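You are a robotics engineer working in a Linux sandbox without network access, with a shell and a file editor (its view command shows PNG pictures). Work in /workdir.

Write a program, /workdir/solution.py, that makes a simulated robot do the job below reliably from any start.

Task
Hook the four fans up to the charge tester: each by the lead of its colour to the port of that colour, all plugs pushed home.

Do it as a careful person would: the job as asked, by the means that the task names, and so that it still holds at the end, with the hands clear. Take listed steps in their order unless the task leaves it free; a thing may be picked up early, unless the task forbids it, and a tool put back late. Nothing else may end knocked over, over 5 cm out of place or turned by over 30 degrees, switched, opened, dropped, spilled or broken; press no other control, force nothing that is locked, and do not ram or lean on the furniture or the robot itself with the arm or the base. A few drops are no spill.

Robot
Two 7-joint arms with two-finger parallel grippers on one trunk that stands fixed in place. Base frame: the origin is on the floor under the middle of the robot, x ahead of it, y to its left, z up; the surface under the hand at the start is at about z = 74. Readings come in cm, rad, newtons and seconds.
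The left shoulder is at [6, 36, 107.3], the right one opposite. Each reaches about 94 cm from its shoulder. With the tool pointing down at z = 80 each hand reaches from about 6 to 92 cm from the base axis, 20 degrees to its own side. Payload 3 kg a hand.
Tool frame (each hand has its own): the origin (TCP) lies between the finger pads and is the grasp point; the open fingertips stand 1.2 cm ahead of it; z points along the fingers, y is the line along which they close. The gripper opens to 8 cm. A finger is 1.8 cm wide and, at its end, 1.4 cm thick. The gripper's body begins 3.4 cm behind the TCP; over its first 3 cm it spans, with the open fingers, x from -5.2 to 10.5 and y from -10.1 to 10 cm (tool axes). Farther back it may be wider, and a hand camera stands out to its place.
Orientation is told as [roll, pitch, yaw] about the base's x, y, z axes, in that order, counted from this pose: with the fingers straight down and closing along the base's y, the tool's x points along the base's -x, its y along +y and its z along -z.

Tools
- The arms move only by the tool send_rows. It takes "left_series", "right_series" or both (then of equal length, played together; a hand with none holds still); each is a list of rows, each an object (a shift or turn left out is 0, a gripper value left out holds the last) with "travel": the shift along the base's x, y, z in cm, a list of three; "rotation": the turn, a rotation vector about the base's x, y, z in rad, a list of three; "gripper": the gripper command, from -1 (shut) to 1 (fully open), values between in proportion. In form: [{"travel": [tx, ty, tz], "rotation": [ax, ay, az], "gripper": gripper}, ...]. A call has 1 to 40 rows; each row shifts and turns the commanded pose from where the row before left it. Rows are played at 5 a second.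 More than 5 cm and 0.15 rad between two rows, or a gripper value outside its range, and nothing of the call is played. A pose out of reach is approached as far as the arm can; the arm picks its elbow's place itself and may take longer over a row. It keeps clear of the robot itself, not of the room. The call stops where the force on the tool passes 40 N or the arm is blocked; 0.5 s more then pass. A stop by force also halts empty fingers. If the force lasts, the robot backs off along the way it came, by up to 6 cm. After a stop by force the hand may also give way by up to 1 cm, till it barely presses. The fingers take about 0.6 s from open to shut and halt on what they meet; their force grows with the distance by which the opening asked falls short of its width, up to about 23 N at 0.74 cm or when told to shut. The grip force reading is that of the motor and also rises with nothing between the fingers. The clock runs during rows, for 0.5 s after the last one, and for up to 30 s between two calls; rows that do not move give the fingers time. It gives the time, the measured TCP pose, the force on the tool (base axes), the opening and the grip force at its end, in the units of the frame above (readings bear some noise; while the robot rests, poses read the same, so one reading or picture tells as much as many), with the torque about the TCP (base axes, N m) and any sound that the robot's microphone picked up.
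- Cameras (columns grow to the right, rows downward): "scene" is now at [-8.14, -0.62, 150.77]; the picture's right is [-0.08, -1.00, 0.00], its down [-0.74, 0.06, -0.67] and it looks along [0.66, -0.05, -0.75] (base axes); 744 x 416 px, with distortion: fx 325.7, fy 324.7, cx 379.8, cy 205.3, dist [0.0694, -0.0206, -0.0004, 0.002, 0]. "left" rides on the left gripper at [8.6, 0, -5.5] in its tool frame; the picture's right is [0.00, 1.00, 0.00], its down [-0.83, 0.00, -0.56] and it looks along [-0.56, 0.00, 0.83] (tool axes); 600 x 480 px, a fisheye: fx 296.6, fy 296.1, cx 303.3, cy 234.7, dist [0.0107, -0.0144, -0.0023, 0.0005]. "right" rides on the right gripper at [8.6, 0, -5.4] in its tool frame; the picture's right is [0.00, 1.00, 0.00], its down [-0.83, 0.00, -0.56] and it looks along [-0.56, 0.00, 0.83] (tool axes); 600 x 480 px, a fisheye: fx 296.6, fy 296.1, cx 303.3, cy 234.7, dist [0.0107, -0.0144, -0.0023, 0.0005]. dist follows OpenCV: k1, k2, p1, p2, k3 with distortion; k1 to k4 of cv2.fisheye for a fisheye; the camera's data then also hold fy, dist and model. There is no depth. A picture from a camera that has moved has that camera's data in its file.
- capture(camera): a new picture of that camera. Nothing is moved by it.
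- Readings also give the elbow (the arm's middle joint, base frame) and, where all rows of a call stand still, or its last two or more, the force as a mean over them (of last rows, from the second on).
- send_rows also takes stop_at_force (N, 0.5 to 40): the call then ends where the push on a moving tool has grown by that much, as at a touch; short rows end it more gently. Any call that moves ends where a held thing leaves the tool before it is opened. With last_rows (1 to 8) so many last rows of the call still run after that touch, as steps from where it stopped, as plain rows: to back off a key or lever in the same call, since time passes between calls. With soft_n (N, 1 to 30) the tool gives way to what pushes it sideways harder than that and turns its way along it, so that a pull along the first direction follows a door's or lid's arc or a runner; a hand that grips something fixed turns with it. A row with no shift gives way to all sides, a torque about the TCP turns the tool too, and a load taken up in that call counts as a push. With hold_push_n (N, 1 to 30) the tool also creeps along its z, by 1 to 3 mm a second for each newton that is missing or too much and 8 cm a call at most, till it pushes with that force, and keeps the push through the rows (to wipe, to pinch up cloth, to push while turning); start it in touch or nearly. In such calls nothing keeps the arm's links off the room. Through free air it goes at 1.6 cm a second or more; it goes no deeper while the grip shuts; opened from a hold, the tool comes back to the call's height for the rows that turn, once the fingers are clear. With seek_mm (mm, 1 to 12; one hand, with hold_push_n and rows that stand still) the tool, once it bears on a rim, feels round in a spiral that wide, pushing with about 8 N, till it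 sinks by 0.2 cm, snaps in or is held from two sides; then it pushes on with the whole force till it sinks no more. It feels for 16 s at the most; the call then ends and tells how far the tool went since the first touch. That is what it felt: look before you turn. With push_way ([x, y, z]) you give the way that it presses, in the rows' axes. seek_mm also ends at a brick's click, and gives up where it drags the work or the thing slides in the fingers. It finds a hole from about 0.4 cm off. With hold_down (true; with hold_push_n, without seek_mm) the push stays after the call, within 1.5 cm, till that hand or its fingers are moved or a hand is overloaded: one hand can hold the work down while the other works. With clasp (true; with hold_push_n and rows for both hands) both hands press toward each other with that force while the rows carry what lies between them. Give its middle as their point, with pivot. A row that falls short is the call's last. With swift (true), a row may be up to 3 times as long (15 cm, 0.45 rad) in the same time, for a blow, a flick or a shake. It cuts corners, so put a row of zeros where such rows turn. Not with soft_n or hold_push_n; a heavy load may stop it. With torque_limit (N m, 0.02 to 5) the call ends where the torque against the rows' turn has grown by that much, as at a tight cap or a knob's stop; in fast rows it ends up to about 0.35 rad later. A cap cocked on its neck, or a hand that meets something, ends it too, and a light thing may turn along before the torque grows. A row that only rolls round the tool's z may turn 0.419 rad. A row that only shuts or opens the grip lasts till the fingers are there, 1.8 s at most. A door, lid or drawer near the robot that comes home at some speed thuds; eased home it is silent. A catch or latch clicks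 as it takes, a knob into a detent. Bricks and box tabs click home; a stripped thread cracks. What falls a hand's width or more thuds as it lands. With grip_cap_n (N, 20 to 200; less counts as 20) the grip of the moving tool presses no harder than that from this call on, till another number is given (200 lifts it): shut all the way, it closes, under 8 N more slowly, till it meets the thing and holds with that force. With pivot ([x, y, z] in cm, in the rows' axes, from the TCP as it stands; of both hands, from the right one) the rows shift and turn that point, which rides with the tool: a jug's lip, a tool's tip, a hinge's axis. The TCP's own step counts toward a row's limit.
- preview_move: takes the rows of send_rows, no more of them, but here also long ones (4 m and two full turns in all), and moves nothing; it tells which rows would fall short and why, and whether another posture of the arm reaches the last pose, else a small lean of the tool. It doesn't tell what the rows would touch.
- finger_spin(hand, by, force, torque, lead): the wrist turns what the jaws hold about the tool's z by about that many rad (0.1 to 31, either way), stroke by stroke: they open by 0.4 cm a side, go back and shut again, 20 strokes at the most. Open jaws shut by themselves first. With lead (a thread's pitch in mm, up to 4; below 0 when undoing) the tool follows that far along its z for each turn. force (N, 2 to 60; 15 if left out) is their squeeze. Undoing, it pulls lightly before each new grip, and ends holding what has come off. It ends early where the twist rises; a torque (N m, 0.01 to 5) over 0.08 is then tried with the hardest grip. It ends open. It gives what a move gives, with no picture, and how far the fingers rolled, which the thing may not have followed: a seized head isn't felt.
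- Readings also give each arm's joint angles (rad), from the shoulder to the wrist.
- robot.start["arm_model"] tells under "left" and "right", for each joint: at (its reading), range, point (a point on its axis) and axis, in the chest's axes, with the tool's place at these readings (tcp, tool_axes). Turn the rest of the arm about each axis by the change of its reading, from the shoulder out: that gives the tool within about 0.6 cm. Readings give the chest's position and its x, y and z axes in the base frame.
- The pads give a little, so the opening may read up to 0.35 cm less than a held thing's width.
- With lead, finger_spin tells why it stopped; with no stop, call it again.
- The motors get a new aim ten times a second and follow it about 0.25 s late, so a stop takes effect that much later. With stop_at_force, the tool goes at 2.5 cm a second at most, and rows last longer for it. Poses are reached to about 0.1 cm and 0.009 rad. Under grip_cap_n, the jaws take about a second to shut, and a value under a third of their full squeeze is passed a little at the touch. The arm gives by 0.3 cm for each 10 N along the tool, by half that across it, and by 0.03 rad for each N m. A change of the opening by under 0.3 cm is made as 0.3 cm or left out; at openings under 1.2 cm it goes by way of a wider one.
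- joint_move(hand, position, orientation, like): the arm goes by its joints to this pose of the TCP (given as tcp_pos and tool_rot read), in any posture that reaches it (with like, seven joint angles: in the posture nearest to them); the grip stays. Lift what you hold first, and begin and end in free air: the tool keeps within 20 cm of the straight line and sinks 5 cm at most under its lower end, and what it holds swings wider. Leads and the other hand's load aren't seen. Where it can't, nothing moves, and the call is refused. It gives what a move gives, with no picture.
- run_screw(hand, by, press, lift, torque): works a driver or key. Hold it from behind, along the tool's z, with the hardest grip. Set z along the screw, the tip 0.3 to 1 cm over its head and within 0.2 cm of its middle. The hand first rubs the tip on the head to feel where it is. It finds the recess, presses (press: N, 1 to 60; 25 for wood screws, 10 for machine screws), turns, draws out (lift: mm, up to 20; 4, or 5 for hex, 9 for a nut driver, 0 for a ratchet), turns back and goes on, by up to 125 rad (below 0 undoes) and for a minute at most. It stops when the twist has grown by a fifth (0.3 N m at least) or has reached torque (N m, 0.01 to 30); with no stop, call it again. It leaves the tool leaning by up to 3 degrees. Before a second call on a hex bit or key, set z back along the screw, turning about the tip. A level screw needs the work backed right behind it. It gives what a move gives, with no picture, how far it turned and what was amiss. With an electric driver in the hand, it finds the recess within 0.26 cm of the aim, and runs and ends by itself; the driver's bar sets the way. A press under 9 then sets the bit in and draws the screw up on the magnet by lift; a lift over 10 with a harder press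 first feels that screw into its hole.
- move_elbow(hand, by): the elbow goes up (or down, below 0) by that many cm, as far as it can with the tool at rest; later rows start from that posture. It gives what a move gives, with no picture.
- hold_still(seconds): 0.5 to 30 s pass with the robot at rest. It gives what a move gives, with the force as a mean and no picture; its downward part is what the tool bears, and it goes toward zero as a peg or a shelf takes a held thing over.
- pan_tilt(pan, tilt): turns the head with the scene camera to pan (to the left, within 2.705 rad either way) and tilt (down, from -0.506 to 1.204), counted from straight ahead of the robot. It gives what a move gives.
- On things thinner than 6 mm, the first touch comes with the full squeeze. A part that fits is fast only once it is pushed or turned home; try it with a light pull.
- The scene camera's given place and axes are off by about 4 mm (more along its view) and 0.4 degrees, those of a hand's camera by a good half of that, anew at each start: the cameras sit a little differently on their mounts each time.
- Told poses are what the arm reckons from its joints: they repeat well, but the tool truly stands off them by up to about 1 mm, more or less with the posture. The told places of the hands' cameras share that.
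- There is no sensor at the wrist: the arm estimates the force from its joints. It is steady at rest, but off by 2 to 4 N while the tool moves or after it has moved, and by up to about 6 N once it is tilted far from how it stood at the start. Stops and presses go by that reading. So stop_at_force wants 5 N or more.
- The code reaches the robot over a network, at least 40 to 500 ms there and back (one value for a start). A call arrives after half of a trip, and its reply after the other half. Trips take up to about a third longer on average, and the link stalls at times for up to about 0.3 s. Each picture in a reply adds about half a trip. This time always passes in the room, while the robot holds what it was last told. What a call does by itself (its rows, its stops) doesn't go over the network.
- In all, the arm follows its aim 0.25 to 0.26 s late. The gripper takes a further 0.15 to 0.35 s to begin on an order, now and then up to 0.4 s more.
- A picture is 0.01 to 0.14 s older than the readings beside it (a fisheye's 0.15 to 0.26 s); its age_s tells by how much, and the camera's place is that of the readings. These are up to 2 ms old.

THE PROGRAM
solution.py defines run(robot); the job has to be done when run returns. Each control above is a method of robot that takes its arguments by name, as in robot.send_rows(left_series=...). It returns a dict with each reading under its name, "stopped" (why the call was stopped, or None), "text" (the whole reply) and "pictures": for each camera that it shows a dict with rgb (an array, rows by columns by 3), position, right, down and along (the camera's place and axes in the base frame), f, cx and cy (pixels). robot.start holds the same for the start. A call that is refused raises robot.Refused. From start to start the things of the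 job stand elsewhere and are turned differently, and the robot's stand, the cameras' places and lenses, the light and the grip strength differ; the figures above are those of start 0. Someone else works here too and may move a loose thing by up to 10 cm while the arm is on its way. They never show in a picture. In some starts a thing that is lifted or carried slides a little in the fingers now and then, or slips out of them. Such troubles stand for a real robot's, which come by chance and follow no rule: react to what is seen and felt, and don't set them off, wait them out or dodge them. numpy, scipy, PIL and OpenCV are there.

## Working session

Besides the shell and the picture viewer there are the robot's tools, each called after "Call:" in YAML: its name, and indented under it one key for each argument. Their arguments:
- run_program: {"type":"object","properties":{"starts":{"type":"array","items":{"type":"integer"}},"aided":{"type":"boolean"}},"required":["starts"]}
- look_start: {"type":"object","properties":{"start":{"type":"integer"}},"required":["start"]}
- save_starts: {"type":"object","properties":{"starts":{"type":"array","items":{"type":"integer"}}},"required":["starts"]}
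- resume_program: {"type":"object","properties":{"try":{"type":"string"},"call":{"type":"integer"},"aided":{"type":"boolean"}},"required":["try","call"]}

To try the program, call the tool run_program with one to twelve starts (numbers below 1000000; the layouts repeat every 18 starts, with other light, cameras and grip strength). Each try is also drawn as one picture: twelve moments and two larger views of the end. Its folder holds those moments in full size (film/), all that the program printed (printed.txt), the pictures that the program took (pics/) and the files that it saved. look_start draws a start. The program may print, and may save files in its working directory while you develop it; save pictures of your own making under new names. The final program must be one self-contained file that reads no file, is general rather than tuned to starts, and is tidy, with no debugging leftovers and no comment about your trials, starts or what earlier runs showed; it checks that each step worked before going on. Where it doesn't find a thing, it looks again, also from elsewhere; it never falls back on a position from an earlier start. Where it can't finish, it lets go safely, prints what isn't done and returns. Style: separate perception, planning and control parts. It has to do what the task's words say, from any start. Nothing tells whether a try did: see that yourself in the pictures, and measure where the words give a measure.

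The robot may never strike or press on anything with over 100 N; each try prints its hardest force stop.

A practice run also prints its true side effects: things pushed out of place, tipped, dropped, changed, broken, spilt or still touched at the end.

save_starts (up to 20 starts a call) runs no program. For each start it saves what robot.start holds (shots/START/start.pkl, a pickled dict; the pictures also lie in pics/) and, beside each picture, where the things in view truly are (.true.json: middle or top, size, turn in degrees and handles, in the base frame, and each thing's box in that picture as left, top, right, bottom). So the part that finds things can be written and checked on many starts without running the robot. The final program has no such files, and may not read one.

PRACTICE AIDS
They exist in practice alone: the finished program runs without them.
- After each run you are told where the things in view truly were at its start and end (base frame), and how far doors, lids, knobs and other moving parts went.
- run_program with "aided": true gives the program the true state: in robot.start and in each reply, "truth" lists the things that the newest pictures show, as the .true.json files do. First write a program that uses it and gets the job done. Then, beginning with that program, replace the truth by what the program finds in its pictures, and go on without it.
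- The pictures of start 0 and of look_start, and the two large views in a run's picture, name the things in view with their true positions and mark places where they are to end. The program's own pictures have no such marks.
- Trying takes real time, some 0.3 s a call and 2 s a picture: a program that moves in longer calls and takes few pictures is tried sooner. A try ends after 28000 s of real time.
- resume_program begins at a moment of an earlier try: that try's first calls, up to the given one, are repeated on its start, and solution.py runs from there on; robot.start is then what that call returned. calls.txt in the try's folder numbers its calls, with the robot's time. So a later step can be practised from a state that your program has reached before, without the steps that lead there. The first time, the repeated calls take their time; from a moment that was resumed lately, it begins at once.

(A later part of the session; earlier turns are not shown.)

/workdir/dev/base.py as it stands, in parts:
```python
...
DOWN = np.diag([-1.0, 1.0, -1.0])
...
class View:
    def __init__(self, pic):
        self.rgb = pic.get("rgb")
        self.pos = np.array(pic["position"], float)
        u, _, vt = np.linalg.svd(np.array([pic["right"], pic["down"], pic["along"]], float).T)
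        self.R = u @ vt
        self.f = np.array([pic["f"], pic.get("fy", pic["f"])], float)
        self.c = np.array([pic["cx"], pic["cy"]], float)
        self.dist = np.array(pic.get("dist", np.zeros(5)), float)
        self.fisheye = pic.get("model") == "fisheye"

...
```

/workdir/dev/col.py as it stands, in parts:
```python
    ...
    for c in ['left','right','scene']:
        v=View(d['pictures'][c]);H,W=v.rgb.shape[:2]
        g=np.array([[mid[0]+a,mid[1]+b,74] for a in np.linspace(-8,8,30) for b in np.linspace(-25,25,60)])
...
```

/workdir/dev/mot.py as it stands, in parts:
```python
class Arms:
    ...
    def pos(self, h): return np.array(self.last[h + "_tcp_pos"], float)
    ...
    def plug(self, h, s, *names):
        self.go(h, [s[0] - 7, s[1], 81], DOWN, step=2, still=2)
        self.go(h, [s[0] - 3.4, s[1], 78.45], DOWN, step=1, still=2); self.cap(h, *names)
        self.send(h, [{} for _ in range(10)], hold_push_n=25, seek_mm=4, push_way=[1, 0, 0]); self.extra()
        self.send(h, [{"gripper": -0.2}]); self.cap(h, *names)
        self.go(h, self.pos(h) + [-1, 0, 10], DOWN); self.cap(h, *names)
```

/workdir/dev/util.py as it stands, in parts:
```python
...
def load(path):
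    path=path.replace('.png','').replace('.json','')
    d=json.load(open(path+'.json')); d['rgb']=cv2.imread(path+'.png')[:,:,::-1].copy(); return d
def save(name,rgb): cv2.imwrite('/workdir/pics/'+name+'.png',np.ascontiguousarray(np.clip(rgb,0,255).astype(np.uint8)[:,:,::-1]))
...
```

View /workdir/pics/a.png

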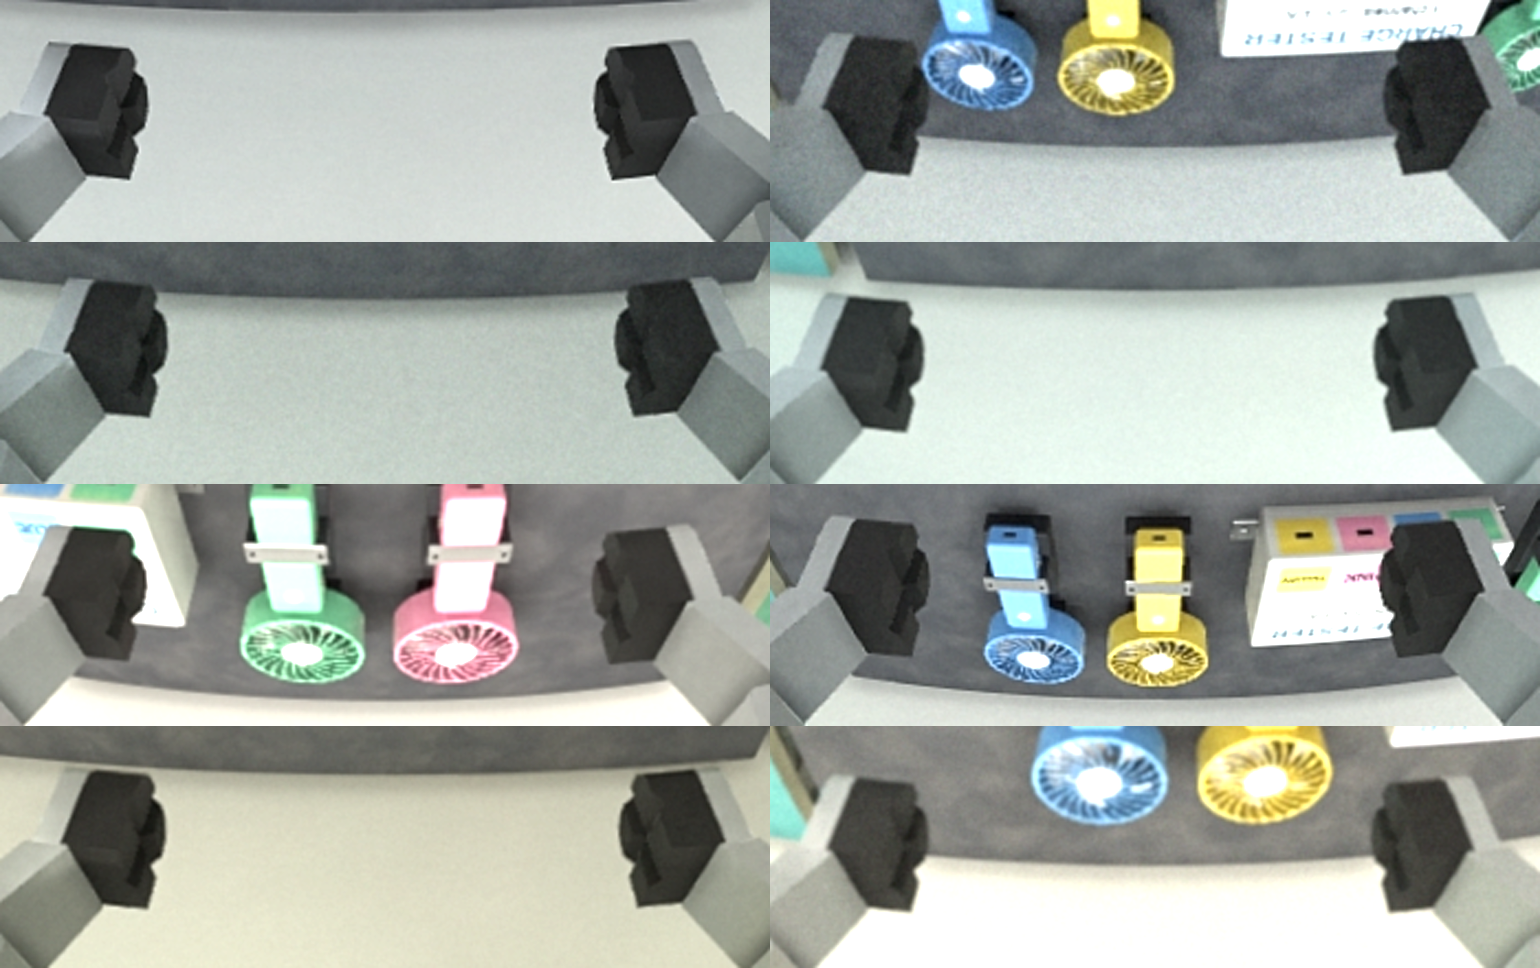

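```bash
mkdir -p /workdir/src; cd /workdir/src; cat > 10_geometry.py <<'EOF'
"""Hook four fans up to a charge tester, each by the lead of its colour.

Lengths are in cm, angles in rad, places in the robot's base frame. The parts
are: geometry, perception, planning, control, and the job that ties them up.
"""
import itertools
import math
from dataclasses import dataclass, field

import cv2
import numpy as np
from scipy import ndimage
from scipy.optimize import least_squares
from scipy.spatial import cKDTree
from scipy.spatial.transform import Rotation

# =============================================================================
# Geometry: sizes of the things and of the hand
# =============================================================================

TABLE_Z = 74.0
UP = np.array([0.0, 0.0, 1.0])
HANDS = ("left", "right")

# Colours as multiples of the table top's red, green and blue.
COLOURS = {"pink": (2.90, 2.04, 2.28), "yellow": (2.93, 2.65, 1.33),
           "green": (1.77, 2.59, 2.10), "blue": (1.62, 2.24, 2.77)}

# Wide plugs go into the tester, narrow ones into the fans.
KINDS = ("wide", "narrow")
PLUG_WIDTH = {"wide": 1.7, "narrow": 1.3}
PLUG_TIP = {"wide": 1.2, "narrow": 1.0}
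PLUG_LENGTH = 2.6
PLUG_HEIGHT = 1.0
LEAD_LENGTH = 51.0

SOCKET_SIZE = {"wide": (1.3, 0.58), "narrow": (0.95, 0.38)}
SOCKET_HEIGHT = 3.6
PORT_PITCH = 5.2
TESTER_TOP = 5.9
FAN_TOP = 5.0
FAN_WIDTH = 3.6

TOOL_DOWN = np.diag([-1.0, 1.0, -1.0])
CAMERA_PLACE = np.array([8.6, 0.0, -5.5])
CAMERA_DIP = 0.974
FINGERTIP = 1.25


def unit(v):
    v = np.asarray(v, float)
    return v / np.maximum(np.linalg.norm(v, axis=-1, keepdims=True), 1e-12)


def wrap(angle):
    return (angle + math.pi) % (2 * math.pi) - math.pi


def direction(heading):
    return np.array([math.cos(heading), math.sin(heading), 0.0])


def bearing(v):
    return math.atan2(v[1], v[0])


def at_height(point, height):
    """The point above or below the given one at that height over the table."""
    return np.array([point[0], point[1], TABLE_Z + height])


def turned(yaw=0.0, pitch=0.0, roll=0.0):
    return Rotation.from_euler("xyz", [roll, pitch, yaw]).as_matrix()


def tool_axes(yaw=0.0, pitch=0.0, roll=0.0):
    return turned(yaw, pitch, roll) @ TOOL_DOWN


@dataclass
class Pose:
    """A frame: its origin and, as columns, its axes."""
    pos: np.ndarray
    axes: np.ndarray

    def outer(self, points):
        return np.asarray(points, float) @ self.axes.T + self.pos

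    def inner(self, points):
        return (np.asarray(points, float) - self.pos) @ self.axes

    def __matmul__(self, other):
        return Pose(self.outer(other.pos), self.axes @ other.axes)

    def inverse(self):
        return Pose(-self.pos @ self.axes, self.axes.T)

    def shifted(self, by):
        return Pose(self.pos + by, self.axes)

    def nudged(self, step):
        """Shifted by step[:3] and turned by step[3:], both in its own axes."""
        return self @ Pose(np.asarray(step[:3], float), Rotation.from_rotvec(step[3:]).as_matrix())

    def turn_to(self, other):
        return Rotation.from_matrix(other.axes @ self.axes.T).as_rotvec()

    @property
    def heading(self):
        return bearing(self.axes[:, 0])


@dataclass
class Box:
    frame: Pose
    low: tuple
    high: tuple

    def corners(self, margin=0.0):
        spans = [(a - margin, b + margin) for a, b in zip(self.low, self.high)]
        return self.frame.outer(list(itertools.product(*spans)))

    def distance(self, points):
        """Signed distance of the points from the box."""
        p = self.frame.inner(points)
        over = np.maximum(np.array(self.low) - p, p - np.array(self.high))
        return np.linalg.norm(np.maximum(over, 0), axis=-1) + np.minimum(over.max(axis=-1), 0)

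EOF
cat > 20_view.py <<'EOF'

# =============================================================================
# Perception
# =============================================================================

class View:
    """A picture with its camera model and the lead colours that it shows."""

    def __init__(self, picture, mount=None):
        u, _, vt = np.linalg.svd(np.array([picture[k] for k in ("right", "down", "along")], float).T)
        self.pose = Pose(np.array(picture["position"], float), u @ vt)
        if mount is not None:
            self.pose = self.pose.nudged(mount)
        self.focal = np.array([picture["f"], picture.get("fy", picture["f"])], float)
        self.centre = np.array([picture["cx"], picture["cy"]], float)
        self.dist = np.array(picture.get("dist", np.zeros(5)), float)
        self.fisheye = picture.get("model") == "fisheye"
        self.rgb = np.asarray(picture["rgb"], np.float32)
        balanced = self.rgb / self._table_colour()
        self.grey = balanced.mean(axis=2)
        self.chroma = cv2.GaussianBlur(balanced - self.grey[..., None], (0, 0), 0.6)
        self.saturation = np.linalg.norm(self.chroma, axis=2) / (cv2.GaussianBlur(self.grey, (0, 0), 0.6) + 0.1)
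        self._tints = {}

    def _table_colour(self):
        """The median colour of the grey pixels that look down."""
        rows, cols = np.mgrid[0:self.rgb.shape[0]:6, 0:self.rgb.shape[1]:6]
        pixels = cv2.blur(self.rgb, (5, 5))[rows, cols]
        level = pixels.mean(axis=-1)
        grey = (np.ptp(pixels, axis=-1) < 0.27 * level) & (level > 25) & (level < 170)
        hits = self.on_level(np.stack([cols, rows], axis=-1), TABLE_Z)
        on_table = grey & (np.abs(hits[..., 0] - 62) < 24) & (np.abs(hits[..., 1]) < 50) & (rows < 300)
        for chosen in (on_table, grey):
            if chosen.sum() > 100:
                return np.median(pixels[chosen], axis=0)
        return np.full(3, 80.0, np.float32)

    def tint(self, colour):
        """For each pixel how much of the colour it shows: about 1 on a well lit plug."""
        if colour not in self._tints:
            model = np.array(COLOURS[colour], np.float32)
            hue = model - model.mean()
            strength = float(np.linalg.norm(hue))
            along = self.chroma @ (hue / strength)
            likeness = along / (np.linalg.norm(self.chroma, axis=2) + 1e-6)
            purity = self.saturation * (model.mean() / strength)
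            gate = np.clip((likeness - 0.78) / 0.1, 0, 1) * np.clip((purity - 0.2) / 0.2, 0, 1)
            self._tints[colour] = (gate * along / strength).astype(np.float32)
        return self._tints[colour]

    def project(self, points):
        p = self.pose.inner(points)
        k = self.dist
        if self.fisheye:
            r = np.maximum(np.hypot(p[..., 0], p[..., 1]), 1e-9)
            t = np.arctan2(r, p[..., 2])
            xy = p[..., :2] * (t * self._fisheye_gain(t) / r)[..., None]
        else:
            x, y = np.moveaxis(p[..., :2] / np.maximum(p[..., 2:], 1e-3), -1, 0)
            r2 = np.minimum(x * x + y * y, 3.0)
            gain = 1 + r2 * (k[0] + r2 * (k[1] + r2 * k[4]))
            xy = np.stack([x * gain + 2 * k[2] * x * y + k[3] * (r2 + 2 * x * x),
                           y * gain + 2 * k[3] * x * y + k[2] * (r2 + 2 * y * y)], axis=-1)
        return xy * self.focal + self.centre

    def _fisheye_gain(self, t):
        k, t2 = self.dist, t * t
        return 1 + t2 * (k[0] + t2 * (k[1] + t2 * (k[2] + t2 * k[3])))

    def rays(self, pixels):
        xy = (np.asarray(pixels, float) - self.centre) / self.focal
        if self.fisheye:
            radius = np.maximum(np.linalg.norm(xy, axis=-1), 1e-9)
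            t = radius
            for _ in range(8):
                t = radius / self._fisheye_gain(t)
            d = np.concatenate([xy * (np.sin(t) / radius)[..., None], np.cos(t)[..., None]], axis=-1)
        else:
            xy = cv2.undistortPoints(xy.reshape(-1, 1, 2), np.eye(3), self.dist).reshape(xy.shape)
            d = unit(np.concatenate([xy, np.ones_like(xy[..., :1])], axis=-1))
        return d @ self.pose.axes.T

    def on_level(self, pixels, z):
        d = self.rays(pixels)
        return self.pose.pos + d * ((z - self.pose.pos[2]) / np.minimum(d[..., 2:], -1e-3))

    def sample(self, image, points):
        """The image's values where a 2-D array of points shows; 0 outside the picture."""
        q = np.clip(self.project(points), -9999, 9999).astype(np.float32)
        return cv2.remap(np.asarray(image, np.float32), q[..., 0], q[..., 1], cv2.INTER_LINEAR)


def sheet(frame, first, second, step, axes=(0, 1)):
    """A grid of points in the plane of two of the frame's axes."""
    a = np.arange(first[0], first[1] + step / 2, step)
    b = np.arange(second[0], second[1] + step / 2, step)
    return frame.pos + a[:, None, None] * frame.axes[:, axes[0]] + b[None, :, None] * frame.axes[:, axes[1]]


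def patch_mean(image, step, first, second):
    """At each cell the mean over the rectangle that spans these offsets from it."""
    size = [max(1, 2 * round(((b - a) / step - 1) / 2) + 1) for a, b in (first, second)]
    shift = [(a + b) / (2 * step) for a, b in (first, second)]
    mean = cv2.blur(np.asarray(image, np.float32), size[::-1], borderType=cv2.BORDER_CONSTANT)
    return cv2.warpAffine(mean, np.float32([[1, 0, -shift[1]], [0, 1, -shift[0]]]), mean.shape[::-1])


def peak(score):
    return np.unravel_index(np.argmax(score), score.shape)


# Outline of the open hand's dark finger pad as its camera sees it (tool frame).
PAD_OUTLINE = np.array(PADS)


def fit_mount(view, tool):
    """How the hand camera sits off its told pose, from where it shows the open pads."""
    shade = cv2.GaussianBlur(np.sqrt(view.grey), (0, 0), 0.8)
    middles, seen = [], []
    for side in (1, -1):
        outline = tool.outer(PAD_OUTLINE * [1, side, 1])
        corners = view.project(outline)
        points, normals = [], []
        for a, b in zip(corners, np.roll(corners, -1, axis=0)):
            normal = side * unit([b[1] - a[1], a[0] - b[0]])
            count = max(1, int(np.linalg.norm(b - a) / 2))
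            points += [a + (b - a) * (i + 0.5) / count for i in range(count)]
            normals += [normal] * count
        shift = np.zeros(2)
        for span, step in ((24, 1.0), (1.2, 0.1)):
            offsets = np.arange(-span, span + step / 2, step)
            shifts = shift + np.array(list(itertools.product(offsets, offsets)))
            edge = shifts[:, None] + np.array(points)
            outside, inside = (ndimage.map_coordinates(shade, np.moveaxis((edge + s * np.array(normals))[..., ::-1], -1, 0), order=1)
                               for s in (1.2, -1.2))
            contrast = np.tanh((outside - inside) / 0.3).mean(axis=1)
            shift = shifts[np.argmax(contrast)]
        if contrast.max() < 0.3:
            return None
        middles.append(outline.mean(axis=0))
        seen.append(view.project(middles[-1]) + shift)
    sights = view.rays(seen) @ view.pose.axes
    spread = np.array([0.2, 0.2, 0.3, 0.004, 0.004, 0.004])

    def misfit(step):
        off = unit(view.pose.nudged(step * spread).inner(middles)) - sights
        return np.concatenate([off.ravel() / 0.001, step])
    return least_squares(misfit, np.zeros(6)).x * spread

EOF
cd ../dev; python3 - <<'EOF'
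from util import *
d=pickle.load(open('../shots/0/start.pkl','rb'));v=View(d['pictures']['left']);R=Rot.from_euler('xyz',d['left_tool_rot']).as_matrix()@DOWN;t=np.array(d['left_tcp_pos'])
px=(np.array([(72,43),(128,46),(135,60),(134,72),(146,90),(147,115),(133,140),(137,156),(131,179),(87,175),(47,114)])+0.5)/2.2-0.5+[130,290]
r=v.rays(px);n=unit(t-v.pos)
P=v.pos+r*((t-v.pos)@n/(r@n))[:,None]
P=(P-t)@R
np.save('pads.npy',P);print(P)
EOF
cat > lib.py <<'EOF'
import glob,pickle,json,sys,os,numpy as np
for _f in sorted(glob.glob('/workdir/src/*.py')):
    exec(compile(open(_f).read(),_f,'exec'))
from util import load,save,montage
np.set_printoptions(precision=3,suppress=True,linewidth=200)
def start(s): return pickle.load(open(f'/workdir/shots/{s}/start.pkl','rb'))
def truth(s):
    T={}
    for c in ['scene','left','right']:
        for t in json.load(open(f'/workdir/shots/{s}/pics/000_{c}.true.json'))['things']: T[t['name']]=t
    return T
def toolof(d,h): return Pose(np.array(d[h+'_tcp_pos'],float),tool_axes(*d[h+'_tool_rot'][::-1]))
EOF
python3 - <<'EOF'
import numpy as np
s=open('/workdir/src/20_view.py').read()
open('/workdir/src/20_view.py','w').write(s.replace('PADS',str(np.load('pads.npy').round(2).tolist())))
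from lib import *
M=[]
for s in range(36):
    d=start(s)
    for h in HANDS:
        v=View(d['pictures'][h]);m=fit_mount(v,toolof(d,h))
        if m is None: print(s,h,'none');continue
        tl=toolof(d,h)
        M.append(np.r_[m, tl.inner(v.pose.nudged(m).outer(v.pose.inner(tl.pos)))])
M=np.array(M);print(M[:8]);print(M.mean(0),M.std(0),abs(M-M.mean(0)).max(0));print(M[::2].mean(0),M[1::2].mean(0))
EOF
```

```text
[[ 0.75  -5.166  1.141]
 [ 0.76  -4.121  1.163]
 [ 0.639 -3.976  0.975]
 [ 0.531 -3.977  0.807]
 [ 0.38  -3.745  0.573]
 [ 0.162 -3.701  0.232]
 [-0.069 -3.919 -0.129]
 [-0.206 -3.837 -0.342]
 [-0.414 -3.925 -0.667]
 [-0.428 -4.707 -0.694]
 [ 0.075 -5.527  0.087]]
[[ 0.183 -0.128 -0.412  0.     0.002  0.003  0.338  0.191 -0.267]
 [-0.124  0.048 -0.138 -0.    -0.     0.     0.036 -0.13  -0.144]
 [-0.162 -0.052 -0.396 -0.    -0.001 -0.001  0.265 -0.169 -0.299]
 [-0.012 -0.283 -0.223  0.001  0.001  0.003  0.365 -0.013 -0.018]
 [ 0.227 -0.146 -0.458  0.     0.001 -0.001  0.38   0.237 -0.294]
 [-0.093 -0.056 -0.311  0.    -0.001 -0.002  0.221 -0.097 -0.226]
 [-0.166 -0.089 -0.181  0.    -0.001 -0.001  0.176 -0.174 -0.097]
 [ 0.009 -0.349 -0.487  0.001 -0.    -0.     0.568  0.008 -0.197]]
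[ 0.004 -0.144 -0.166  0.     0.     0.     0.215  0.005 -0.052] [0.133 0.144 0.306 0.001 0.001 0.002 0.222 0.139 0.259] [0.317 0.343 0.871 0.002 0.002 0.005 0.748 0.333 0.691]
[ 0.027 -0.108 -0.225  0.    -0.    -0.001  0.217  0.028 -0.123] [-0.018 -0.18  -0.106  0.001  0.     0.001  0.212 -0.019  0.019]
```

```bash
cd /workdir/dev; python3 - <<'EOF'
import numpy as np,re
s=open('/workdir/src/20_view.py').read()
P=(np.load('pads.npy')+[-0.215,0,0.052]).round(2)
rows=[", ".join("(%.2f, %.2f, %.2f)"%tuple(p) for p in P[i:i+4]) for i in range(0,len(P),4)]
s=re.sub(r'PAD_OUTLINE = .*\n','PAD_OUTLINE = np.array([\n    '+",\n    ".join(rows)+'])\n',s)
s=s.replace('spread = np.array([0.2, 0.2, 0.3,','spread = np.array([0.15, 0.15, 0.3,')
open('/workdir/src/20_view.py','w').write(s)
EOF
cat > ../src/30_bench.py <<'EOF'

@dataclass
class Bench:
    """The fixed things. Each frame's x points into the sockets."""
    frame: Pose                 # on the table, under the middle of the tester's front
    sockets: dict               # (colour, kind) -> frame in the socket's mouth
    table: Box = None

    def fixtures(self):
        boxes = [Box(self.frame, (0, -10.8, 0), (14, 10.8, TESTER_TOP))]
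        for (_, kind), socket in self.sockets.items():
            if kind == "narrow":
                foot = Pose(at_height(socket.pos, 0), socket.axes)
                boxes += [Box(foot, (0, -1.8, 2.4), (12, 1.8, FAN_TOP)),        # handle
                          Box(foot, (1.0, -2.7, 0), (12, 2.7, 3.0)),            # cradle
                          Box(foot, (4.0, -2.7, 0), (6.0, 2.7, FAN_TOP + 0.4)),  # strap
                          Box(foot, (11, -4.9, 0), (21, 4.9, FAN_TOP + 1.3))]   # head
        return boxes


def overlay(views, image_of, points):
    """Mean, over the views that cover each point, of their images there."""
    total = sum(v.sample(image_of(v), points) for v in views)
    count = sum(v.sample(v.grey > 0.15, points) for v in views)
    return total / np.maximum(count, 1)


def find_tester(views):
    """Rough frame of the tester and its ports' colours from right to left, or None."""
    step, best = 0.4, (0.3, None)
    slots = (np.arange(4) - 1.5) * PORT_PITCH
    for heading in np.radians(np.arange(-32, 33, 2)):
        frame = Pose(at_height((70, 0), TESTER_TOP), turned(heading))
        points = sheet(frame, (-35, 45), (-60, 60), step)
        white = overlay(views, lambda v: (v.grey > 1.9) & (v.saturation < 0.1), points)
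        plate = patch_mean(white, step, (5, 12), (-10, 10))
        label = {}
        for colour in COLOURS:
            shown = overlay(views, lambda v: np.minimum(v.tint(colour) / 0.3, 1) * (v.grey > 1.3), points)
            for i, y in enumerate(slots):
                label[colour, i] = patch_mean(shown, step, (0.8, 4.0), (y - 2.2, y + 2.2))
        for order in itertools.permutations(COLOURS):
            labels = np.array([label[colour, i] for i, colour in enumerate(order)])
            score = plate * (labels.mean(axis=0) + labels.min(axis=0)) / 2
            if score.max() > best[0]:
                best = (score.max(), (Pose(at_height(points[peak(score)], 0), frame.axes), order))
    return best[1]


def find_fan(views, tester, colour):
    """Rough frame of the socket in that fan's handle, or None."""
    step, best = 0.25, (0.45, None)
    half = FAN_WIDTH / 2
    for turn in np.radians(np.arange(-15, 16, 3)):
        frame = Pose(at_height(tester.pos, FAN_TOP), turned(tester.heading + turn))
        points = sheet(frame, (-20, 40), (-50, 50), step)
        shown = overlay(views, lambda v: np.minimum(v.tint(colour) / 0.3, 1) * (v.grey > 1.2), points)
        grip = patch_mean(shown, step, (0, 4), (-half, half))
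        neck = patch_mean(shown, step, (6, 11), (-half, half))
        head = patch_mean(shown, step, (13, 20), (-4, 4))
        around = (patch_mean(shown, step, (0, 10), (half, half + 1)) + patch_mean(shown, step, (0, 10), (-half - 1, -half))
                  + patch_mean(shown, step, (-1.5, 0), (-half, half)) + patch_mean(shown, step, (4.2, 5.7), (-half, half)))
        score = np.sqrt(np.maximum(grip * neck, 0)) * np.minimum(head / 0.2, 1) - around / 6
        if score.max() > best[0]:
            best = (score.max(), Pose(at_height(points[peak(score)], SOCKET_HEIGHT), frame.axes))
    return best[1]


def find_bench(views):
    """Rough places of all eight sockets from far views, or None."""
    tester = find_tester(views)
    if tester is None:
        return None
    frame, order = tester
    sockets = {}
    for i, colour in enumerate(order):
        sockets[colour, "wide"] = Pose(frame.outer([0, (i - 1.5) * PORT_PITCH, SOCKET_HEIGHT]), frame.axes)
        sockets[colour, "narrow"] = find_fan(views, frame, colour)
    return Bench(frame, sockets) if all(s is not None for s in sockets.values()) else None

EOF
cat > t_bench.py <<'EOF'
from lib import *
import time
B={}
for s in range(18):
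    d=start(s);t0=time.time()
    vs=[]
    for h in HANDS:
        vs.append(View(d['pictures'][h],fit_mount(View(d['pictures'][h]),toolof(d,h))))
    b=find_bench(vs)
    if b is None: print(s,'none',find_tester(vs));continue
    B[s]=(b.frame.pos,b.frame.heading)
    print(s,b.frame.pos[:2].round(1),round(math.degrees(b.frame.heading)),' '.join(f"{c[0]} {b.frame.inner(p.pos)[:2].round(1)} {math.degrees(p.heading-b.frame.heading):.0f}" for (c,k),p in b.sockets.items() if k=='narrow'),
      'reach',round(max(min(np.hypot(*(p.pos[:2]-[7.5,y])) for y in (36,-36)) for p in b.sockets.values()),1),f'{time.time()-t0:.1f}s')
    print('      ',' | '.join(f"{n.split()[0][0]}{n.split()[1][0]} {b.frame.inner(t['centre'])[0]:.1f},{b.frame.inner(t['centre'])[1]:.0f}" for n,t in truth(s).items() if 'plug' in n))
EOF
python3 t_bench.py
```

```text
0 [67.4 -7.2] 0 y [ -0.2 -19.2] 0 p [-0.2 31.2] 0 b [ -0.2 -31.2] 0 g [-0.2 19.5] 0 reach 69.6 3.1s
       wp -4.2,12 | np -15.9,-38 | wg -27.7,13 | ng -21.6,-38 | wy -0.5,-14 | ny -11.9,35 | wb -16.3,-31 | nb -23.3,19
1 [62.2 -2. ] 0 y [ -0.2 -19.8] 0 p [ 0.  31.2] 0 b [ -0.1 -31. ] -3 g [ 0.  19.5] 0 reach 65.2 3.0s
       wp -15.0,17 | np -16.7,-34 | wg -29.4,34 | ng -27.1,-17 | wy -12.7,-26 | ny 0.1,24 | wb -19.6,-27 | nb -24.7,23
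2 none None
3 [57.4 -7.2] 0 y [ -0.2 -19.2] 0 p [-0.2 31.5] 0 b [ -0.2 -31.2] 0 g [-0.2 19.5] 0 reach 61.2 3.0s
       wp -15.5,31 | np -5.2,-18 | wg -29.6,27 | ng -22.1,-22 | wy -9.1,-28 | ny -4.2,22 | wb -17.3,-30 | nb -14.9,21
4 [62.5 -1.7] -2 y [  0.3 -19.8] 3 p [-1.8 31. ] 0 b [  0.6 -31.5] 3 g [-1.3 19.3] 0 reach 65.4 3.1s
       wp -2.1,13 | np -6.5,-38 | wg -23.7,34 | ng -16.4,-17 | wy 0.9,-24 | ny -4.4,27 | wb -3.1,-31 | nb -13.6,19
5 [72.6  2.8] 0 y [ -0.5 -19.2] 0 p [-0.6 31.8] -3 b [ -0.5 -31.2] 0 g [-0.8 19.8] 0 reach 74.3 2.9s
       wp -3.9,13 | np -9.9,-37 | wg -26.3,15 | ng -30.8,-36 | wy -3.6,-27 | ny -11.1,23 | wb -21.5,-27 | nb -21.7,24
6 [77.7 -7.3] 2 y [ -1.  -19.5] 0 p [ 0.7 31.8] -3 b [ -1.6 -31.2] -3 g [ 0.3 20. ] -3 reach 78.4 2.8s
       wp -13.0,33 | np -20.9,-17 | wg -17.4,15 | ng -16.5,-36 | wy -14.5,-24 | ny -7.8,27 | wb -9.5,-27 | nb -20.5,23
7 [ 77.4 -12. ] 0 y [ -0.2 -19.5] 0 p [-0.2 31.2] 0 b [ -0.2 -31.2] 0 g [-0.2 19.2] 0 reach 76.8 2.9s
       wp -13.0,29 | np -1.9,-19 | wg -17.1,20 | ng -16.8,-30 | wy -9.1,-24 | ny 2.2,26 | wb -10.9,-38 | nb -20.2,12
8 [62.5  2.9] 2 y [ -1.  -19.5] -3 p [ 0.6 31.3] -3 b [ -1.5 -31.5] 0 g [ 0.3 19.2] 0 reach 65.6 2.9s
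       wp -4.9,35 | np -2.7,-16 | wg -21.4,17 | ng -18.6,-32 | wy -10.3,-32 | ny -5.9,19 | wb -24.7,-22 | nb -13.8,28
9 [ 62.6 -12. ] 0 y [ -0.5 -19.5] 0 p [-0.5 31. ] 0 b [ -0.5 -31.2] 0 g [-0.5 19.2] 0 reach 63.6 3.0s
       wp -5.8,22 | np -15.1,-27 | wg -23.6,16 | ng -20.5,-35 | wy -7.0,-26 | ny -10.9,25 | wb -10.1,-26 | nb -18.5,24
10 [77.4 -2. ] 0 y [ -0.5 -19.8] 0 p [-0.4 31.3] -3 b [ -0.5 -31.5] 0 g [-0.2 19.5] 0 reach 78.4 3.0s
       wp -15.9,32 | np -15.8,-19 | wg -28.8,26 | ng -28.5,-25 | wy -13.3,-21 | ny -12.5,30 | wb -18.4,-26 | nb -21.1,25
11 [67.4 -2.4] 0 y [ -0.2 -19.2] 0 p [-0.2 31.5] 0 b [ -0.2 -31. ] 0 g [-0.2 19.8] 0 reach 69.8 2.9s
       wp -17.2,25 | np -5.3,-25 | wg -29.2,38 | ng -23.0,-13 | wy -5.3,-13 | ny -13.9,38 | wb -18.2,-13 | nb -17.9,38
12 [ 67.4 -12. ] 0 y [ -0.5 -19.2] 0 p [-0.5 31.2] 0 b [ -0.5 -31. ] 0 g [-0.5 19.2] 0 reach 67.8 2.9s
       wp -3.7,18 | np -4.2,-33 | wg -29.1,39 | ng -25.3,-12 | wy -7.0,-26 | ny 0.7,24 | wb -19.1,-26 | nb -11.6,24
13 [ 62.6 -12. ] 0 y [ -0.5 -19.8] 3 p [-0.6 31.6] -3 b [ -0.5 -31.2] 0 g [-0.5 19.5] 0 reach 63.6 2.8s
       wp -17.7,36 | np -16.1,-15 | wg -26.0,33 | ng -24.6,-18 | wy -3.0,-28 | ny -1.5,23 | wb -19.8,-23 | nb -15.9,27
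14 [ 72.6 -12.4] 0 y [ -0.5 -19.2] 0 p [-0.5 31.5] 0 b [ -0.5 -31. ] 0 g [-0.5 19.5] 0 reach 72.3 2.8s
       wp -13.0,34 | np -24.5,-16 | wg -29.7,20 | ng -30.4,-31 | wy -7.5,-26 | ny -10.1,25 | wb -16.5,-36 | nb -24.4,14
15 [67.5  7.9] 2 y [ -1.  -19.5] 0 p [ 0.6 31.5] -3 b [ -1.4 -31. ] -3 g [ 0.3 19.8] -3 reach 70.2 2.7s
       wp -15.7,26 | np -13.5,-25 | wg -26.2,34 | ng -18.2,-16 | wy -8.2,-18 | ny -1.3,32 | wb -11.2,-33 | nb -5.2,17
16 [ 62.6 -12. ] 0 y [ -0.5 -19.8] 0 p [-0.4 31.3] -3 b [ -0.5 -31.5] 0 g [-0.5 19.5] 0 reach 63.6 2.8s
       wp -1.8,33 | np -3.3,-18 | wg -26.0,13 | ng -21.3,-38 | wy -7.8,-27 | ny -9.7,25 | wb -11.3,-33 | nb -13.6,18
17 [72.6  2.8] 0 y [ -0.2 -19.2] 0 p [-0.3 31.8] -3 b [ -0.2 -31.2] 0 g [-0.5 19.5] 0 reach 74.3 2.8s
       wp -17.9,15 | np -9.1,-36 | wg -26.2,29 | ng -27.2,-22 | wy -4.5,-33 | ny -9.2,18 | wb -18.2,-18 | nb -22.7,33
```

```bash
cd /workdir/src; cat >> 30_bench.py <<'EOF'

def spot_socket(view, socket, kind, search):
    """Where the view shows the socket's dark mouth in the plane of its face, or None."""
    colour, step = kind[0], 0.02
    w, h = np.array(SOCKET_SIZE[kind[1]]) / 2 + 0.05
    points = sheet(socket, (-search - w - 0.4, search + w + 0.4), (-search - h - 0.4, search + h + 0.4), step, (1, 2))
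    tint = view.sample(view.tint(colour), points)
    sides = np.array([patch_mean(tint, step, *span) for span in (
        ((-w - 0.35, -w), (-h, h)), ((w, w + 0.35), (-h, h)), ((-w, w), (-h - 0.35, -h)), ((-w, w), (h, h + 0.35)))])
    score = (sides.min(axis=0) - patch_mean(tint, step, (-w, w), (-h, h))) / (sides.max(axis=0) + 0.03)
    rough = peak(score)
    if score[rough] < 0.3:
        return None
    local = socket.inner(points) - socket.inner(points[rough])
    close = (np.abs(local[..., 1]) < w + 0.25) & (np.abs(local[..., 2]) < h + 0.25)
    grey = view.sample(view.grey, points)[close]
    dark, light = np.percentile(grey, (10, 75))
    weight = np.clip(((light - grey) / max(light - dark, 1e-3) - 0.3) / 0.4, 0, 1)
    return weight @ points[close] / weight.sum() if weight.any() else None


def fan_heading(view, socket, colour):
    """The way from the fan's socket to the middle of its round head, or None."""
    step = 0.05
    points = sheet(Pose(socket.outer([16.0, 0, 0]), socket.axes), (-8, 8), (0.6, 2.0), step, (1, 2))
    across = view.sample(view.tint(colour), points).mean(axis=1)
    shown = np.flatnonzero(across > 0.4 * np.percentile(across, 65))
    if len(shown) == 0 or not 8.0 < (shown[-1] - shown[0]) * step < 11.0:
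        return None
    return bearing((points[shown[0], 0] + points[shown[-1], 0]) / 2 - socket.pos)


def locate_socket(views, rough, key):
    """The socket's frame from the near views that show its mouth, or None."""
    sights = []
    for view in views:
        x, y, _ = rough.inner(view.pose.pos)
        spot = spot_socket(view, rough, key, 1.2) if abs(y) < -1.15 * x else None
        if spot is not None:
            sights.append((abs(y), view, unit(spot - view.pose.pos)))
    if len(sights) < 2:
        return None

    def misfit(p):
        off = [np.cross(p - view.pose.pos, ray) / 0.08 for _, view, ray in sights]
        return np.concatenate(off + [(p - rough.pos) / [1.0, 1.0, ZS]])
    fit = least_squares(misfit, rough.pos, loss="soft_l1")
    socket = Pose(fit.x, rough.axes)
    print(key, len(sights), fit.x.round(2), np.abs(fit.fun).max().round(1))  # DEV
    if np.abs(fit.fun).max() > 5:
        return None
    if key[1] == "narrow":
        heading = fan_heading(min(sights, key=lambda s: s[0])[1], socket, key[0])
        if heading is not None:
            socket.axes = turned(heading)
    return socket


ZS = 1.0


def align_ports(bench):
    """Set the tester's frame and its ports' axes by the row of the ports."""
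    keys = [key for key in bench.sockets if key[1] == "wide"]
    row = bench.frame.inner([bench.sockets[key].pos for key in keys])
    slope = np.polyfit(row[:, 1], row[:, 0], 1)[0]
    bench.frame = Pose(at_height(bench.frame.outer(row.mean(axis=0)), 0), turned(bench.frame.heading - math.atan(slope)))
    for key in keys:
        bench.sockets[key].axes = bench.frame.axes

EOF
cat > 50_plan.py <<'EOF'

# =============================================================================
# Planning
# =============================================================================

SIDE = {"left": 1, "right": -1}


@dataclass
class Stance:
    """A pose of a hand; its yaw is not wrapped, so it also tells how the wrist is wound."""
    pos: np.ndarray
    yaw: float = 0.0
    pitch: float = 0.0
    roll: float = 0.0

    @property
    def tool(self):
        return Pose(np.asarray(self.pos, float), tool_axes(self.yaw, self.pitch, self.roll))

    def shifted(self, by):
        return Stance(self.pos + np.asarray(by, float), self.yaw, self.pitch, self.roll)

    def at_height(self, height):
        return Stance(at_height(self.pos, height), self.yaw, self.pitch, self.roll)

    def numbers(self):
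        return np.array([*self.pos, self.yaw, self.pitch, self.roll])


def looking_at(target, distance, yaw, dip):
    """The stance in which the hand's camera looks down at the target by the angle dip."""
    sight = direction(yaw) * math.cos(dip) - UP * math.sin(dip)
    pitch = dip - CAMERA_DIP
    return Stance(target - distance * sight - tool_axes(yaw, pitch) @ CAMERA_PLACE, yaw, pitch)

EOF
cat > 70_control.py <<'EOF'

# =============================================================================
# Control
# =============================================================================

ROWS_A_SECOND = 5
ROWS_A_CALL = 40


class Arms:
    """Moves the hands, works the fingers and takes pictures."""

    def __init__(self, robot):
        self.robot = robot
        self.readings = robot.start
        self.mounts = dict.fromkeys(HANDS)

    def stance(self, hand):
        pos = np.array(self.readings[f"{hand}_tcp_pos"], float)
        roll, pitch, yaw = self.readings[f"{hand}_tool_rot"]
        wound = SIDE[hand] * self.readings[f"{hand}_joint angles"][6] + bearing(pos - [6, 36 * SIDE[hand], 0])
        return Stance(pos, wound + wrap(yaw - wound), pitch, roll)

    def opening(self, hand):
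        return self.readings[f"{hand}_opening"]

    def heard(self, sound):
        return any(line.startswith("heard") and sound in line for line in self.readings["text"].splitlines())

    def _send(self, series, **options):
        """Play the rows; tells whether they ran to their end."""
        self.readings = self.robot.send_rows(**{f"{hand}_series": rows for hand, rows in series.items()}, **options)
        for h in series:  # DEV
            r = self.readings  # DEV
            print("    ", r["time"], h, r[h + "_tcp_pos"], r[h + "_tool_rot"], "F", r[h + "_wrist_force"], r[h + "_opening"], r[h + "_grasp_force"], np.round(r[h + "_joint angles"], 1).tolist(), [l[:100] for l in r["text"].splitlines() if l.startswith(("heard", "the ", "stop", "row"))])  # DEV
        return not self.readings["stopped"]

    def _rows(self, hand, way, speed, count=None):
        """Rows that run through the stances, easing in and out."""
        knots = np.array([s.numbers() for s in [self.stance(hand), *way]])
        legs = np.diff(knots, axis=0)
        cost = np.maximum(np.linalg.norm(legs[:, :3], axis=1) / (speed / ROWS_A_SECOND), np.abs(legs[:, 3:]).sum(axis=1) / 0.14)
        marks = np.concatenate([[0], np.cumsum(cost + 1e-6)])
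        count = count or math.ceil(marks[-1]) + 2
        pace = np.minimum(np.minimum(np.arange(1, count + 1), np.arange(count, 0, -1)), 3)
        times = np.concatenate([[0], np.cumsum(pace)]) * marks[-1] / pace.sum()
        steps = np.array([np.interp(times, marks, column) for column in knots.T]).T
        tools = [Stance(s[:3], *s[3:]).tool for s in steps]
        return [{"travel": (b.pos - a.pos).tolist(), "rotation": a.turn_to(b).tolist()} for a, b in zip(tools, tools[1:])]

    def move(self, hand, *way, speed=20.0, opening=None, touch=None, settle=False):
        """Go through the stances, with touch only till the push has grown by that much.

        Tells whether the hand got to the last one.
        """
        rows = self._rows(hand, way, speed) + [{}] * (2 if settle else 0)
        if opening is not None:
            rows[0]["gripper"] = opening / 4 - 1
        options = {} if touch is None else {"stop_at_force": touch}
        for first in range(0, len(rows), ROWS_A_CALL):
            if not self._send({hand: rows[first:first + ROWS_A_CALL]}, **options):
                break
        return self.is_at(hand, way[-1])

    def move_both(self, stances, opening=None):
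        count = max(len(self._rows(hand, [s], 20.0)) for hand, s in stances.items())
        series = {hand: self._rows(hand, [s], 20.0, count) + [{}, {}] for hand, s in stances.items()}
        for rows in series.values():
            if opening is not None:
                rows[0]["gripper"] = opening / 4 - 1
        for first in range(0, count + 2, ROWS_A_CALL):
            if not self._send({hand: rows[first:first + ROWS_A_CALL] for hand, rows in series.items()}):
                break

    def is_at(self, hand, stance, within=0.4):
        now = self.stance(hand).tool
        return np.linalg.norm(now.pos - stance.pos) < within and np.linalg.norm(now.turn_to(stance.tool)) < 0.04

    def grip(self, hand, opening):
        self._send({hand: [{"gripper": opening / 4 - 1}]})
        return self.opening(hand)

    def look(self, camera):
        r = self.robot.capture(camera=camera)  # DEV
        self.truth = r.get("truth", [])  # DEV
        return View(r["pictures"][camera], self.mounts.get(camera))

EOF
cat > ../dev/build.sh <<'EOF'
#!/bin/bash
# build.sh [extra file]: joins the parts into solution.py
cd /workdir; cat src/*.py $1 > solution.py; python3 -m py_compile solution.py && wc -l solution.py; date
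EOF
chmod +x ../dev/build.sh
cat > ../dev/e3.py <<'EOF'

def run(robot):
    np.set_printoptions(precision=3, suppress=True, linewidth=200)
    a = Arms(robot)
    for h in HANDS:
        a.mounts[h] = fit_mount(View(robot.start["pictures"][h]), a.stance(h).tool)
    print("mounts", {h: m.tolist() for h, m in a.mounts.items()})
    a.move_both({h: looking_at(at_height((62, 20 * SIDE[h]), 0), 42, 0, 1.2) for h in HANDS})
    views = [a.look(h) for h in HANDS]
    T = {t["name"]: t for t in robot.start["truth"]}
    for h, v in zip(HANDS, views): print("again", fit_mount(v, a.stance(h).tool))
    b = find_bench(views)
    print(b.frame)
    near = []
    for h, o in (HANDS, HANDS[::-1]):
        a.move(o, Stance(np.array([45, 45 * SIDE[o], 100.0])))
        for y in (31, 19, 6, -6):
            a.move(h, looking_at(b.frame.outer([0, y * SIDE[h], SOCKET_HEIGHT]), 17, b.frame.heading, 0.6), settle=True)
            near.append(a.look(h))
        for k, s in b.sockets.items():
            r = locate_socket(near[-4:], s, k)
            if r is not None and k[1] == "narrow": print("   heading", math.degrees(r.heading))
    def tr(n):
        a.look("scene"); t = a.truth; a.look(h); print({x["name"]: (x["centre"], x["yaw"], x["tilt"], x["foot_top_z"]) for x in t + a.truth if n in x["name"] and "plug" in x["name"]})
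    for h, n in (("right", "wide yellow plug"), ("left", "narrow yellow plug")):
        c = np.array(T[n]["centre"]); e = direction(math.radians(T[n]["yaw"] + 90))
        s = Stance(at_height(c - 0.5 * e, 1 + FINGERTIP))
        a.move(h, s.at_height(10), opening=0)
        a.move(h, s.shifted([0, 0, 1.2]), touch=8); tr("yellow")
        a.move(h, s.shifted([0, 0, -0.4]), speed=0.8, touch=6); tr("yellow")
        a.move(h, a.stance(h).shifted(np.array([-12, 0, 0]) - 3 * e), speed=4); tr("yellow")
        a.move(h, a.stance(h).at_height(10)); tr("yellow")
        a.move(h, Stance(np.array([45, 45 * SIDE[h], 100.0])))
EOF
../dev/build.sh dev/e3.py
```

```text
586 solution.py
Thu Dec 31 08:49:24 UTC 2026
```

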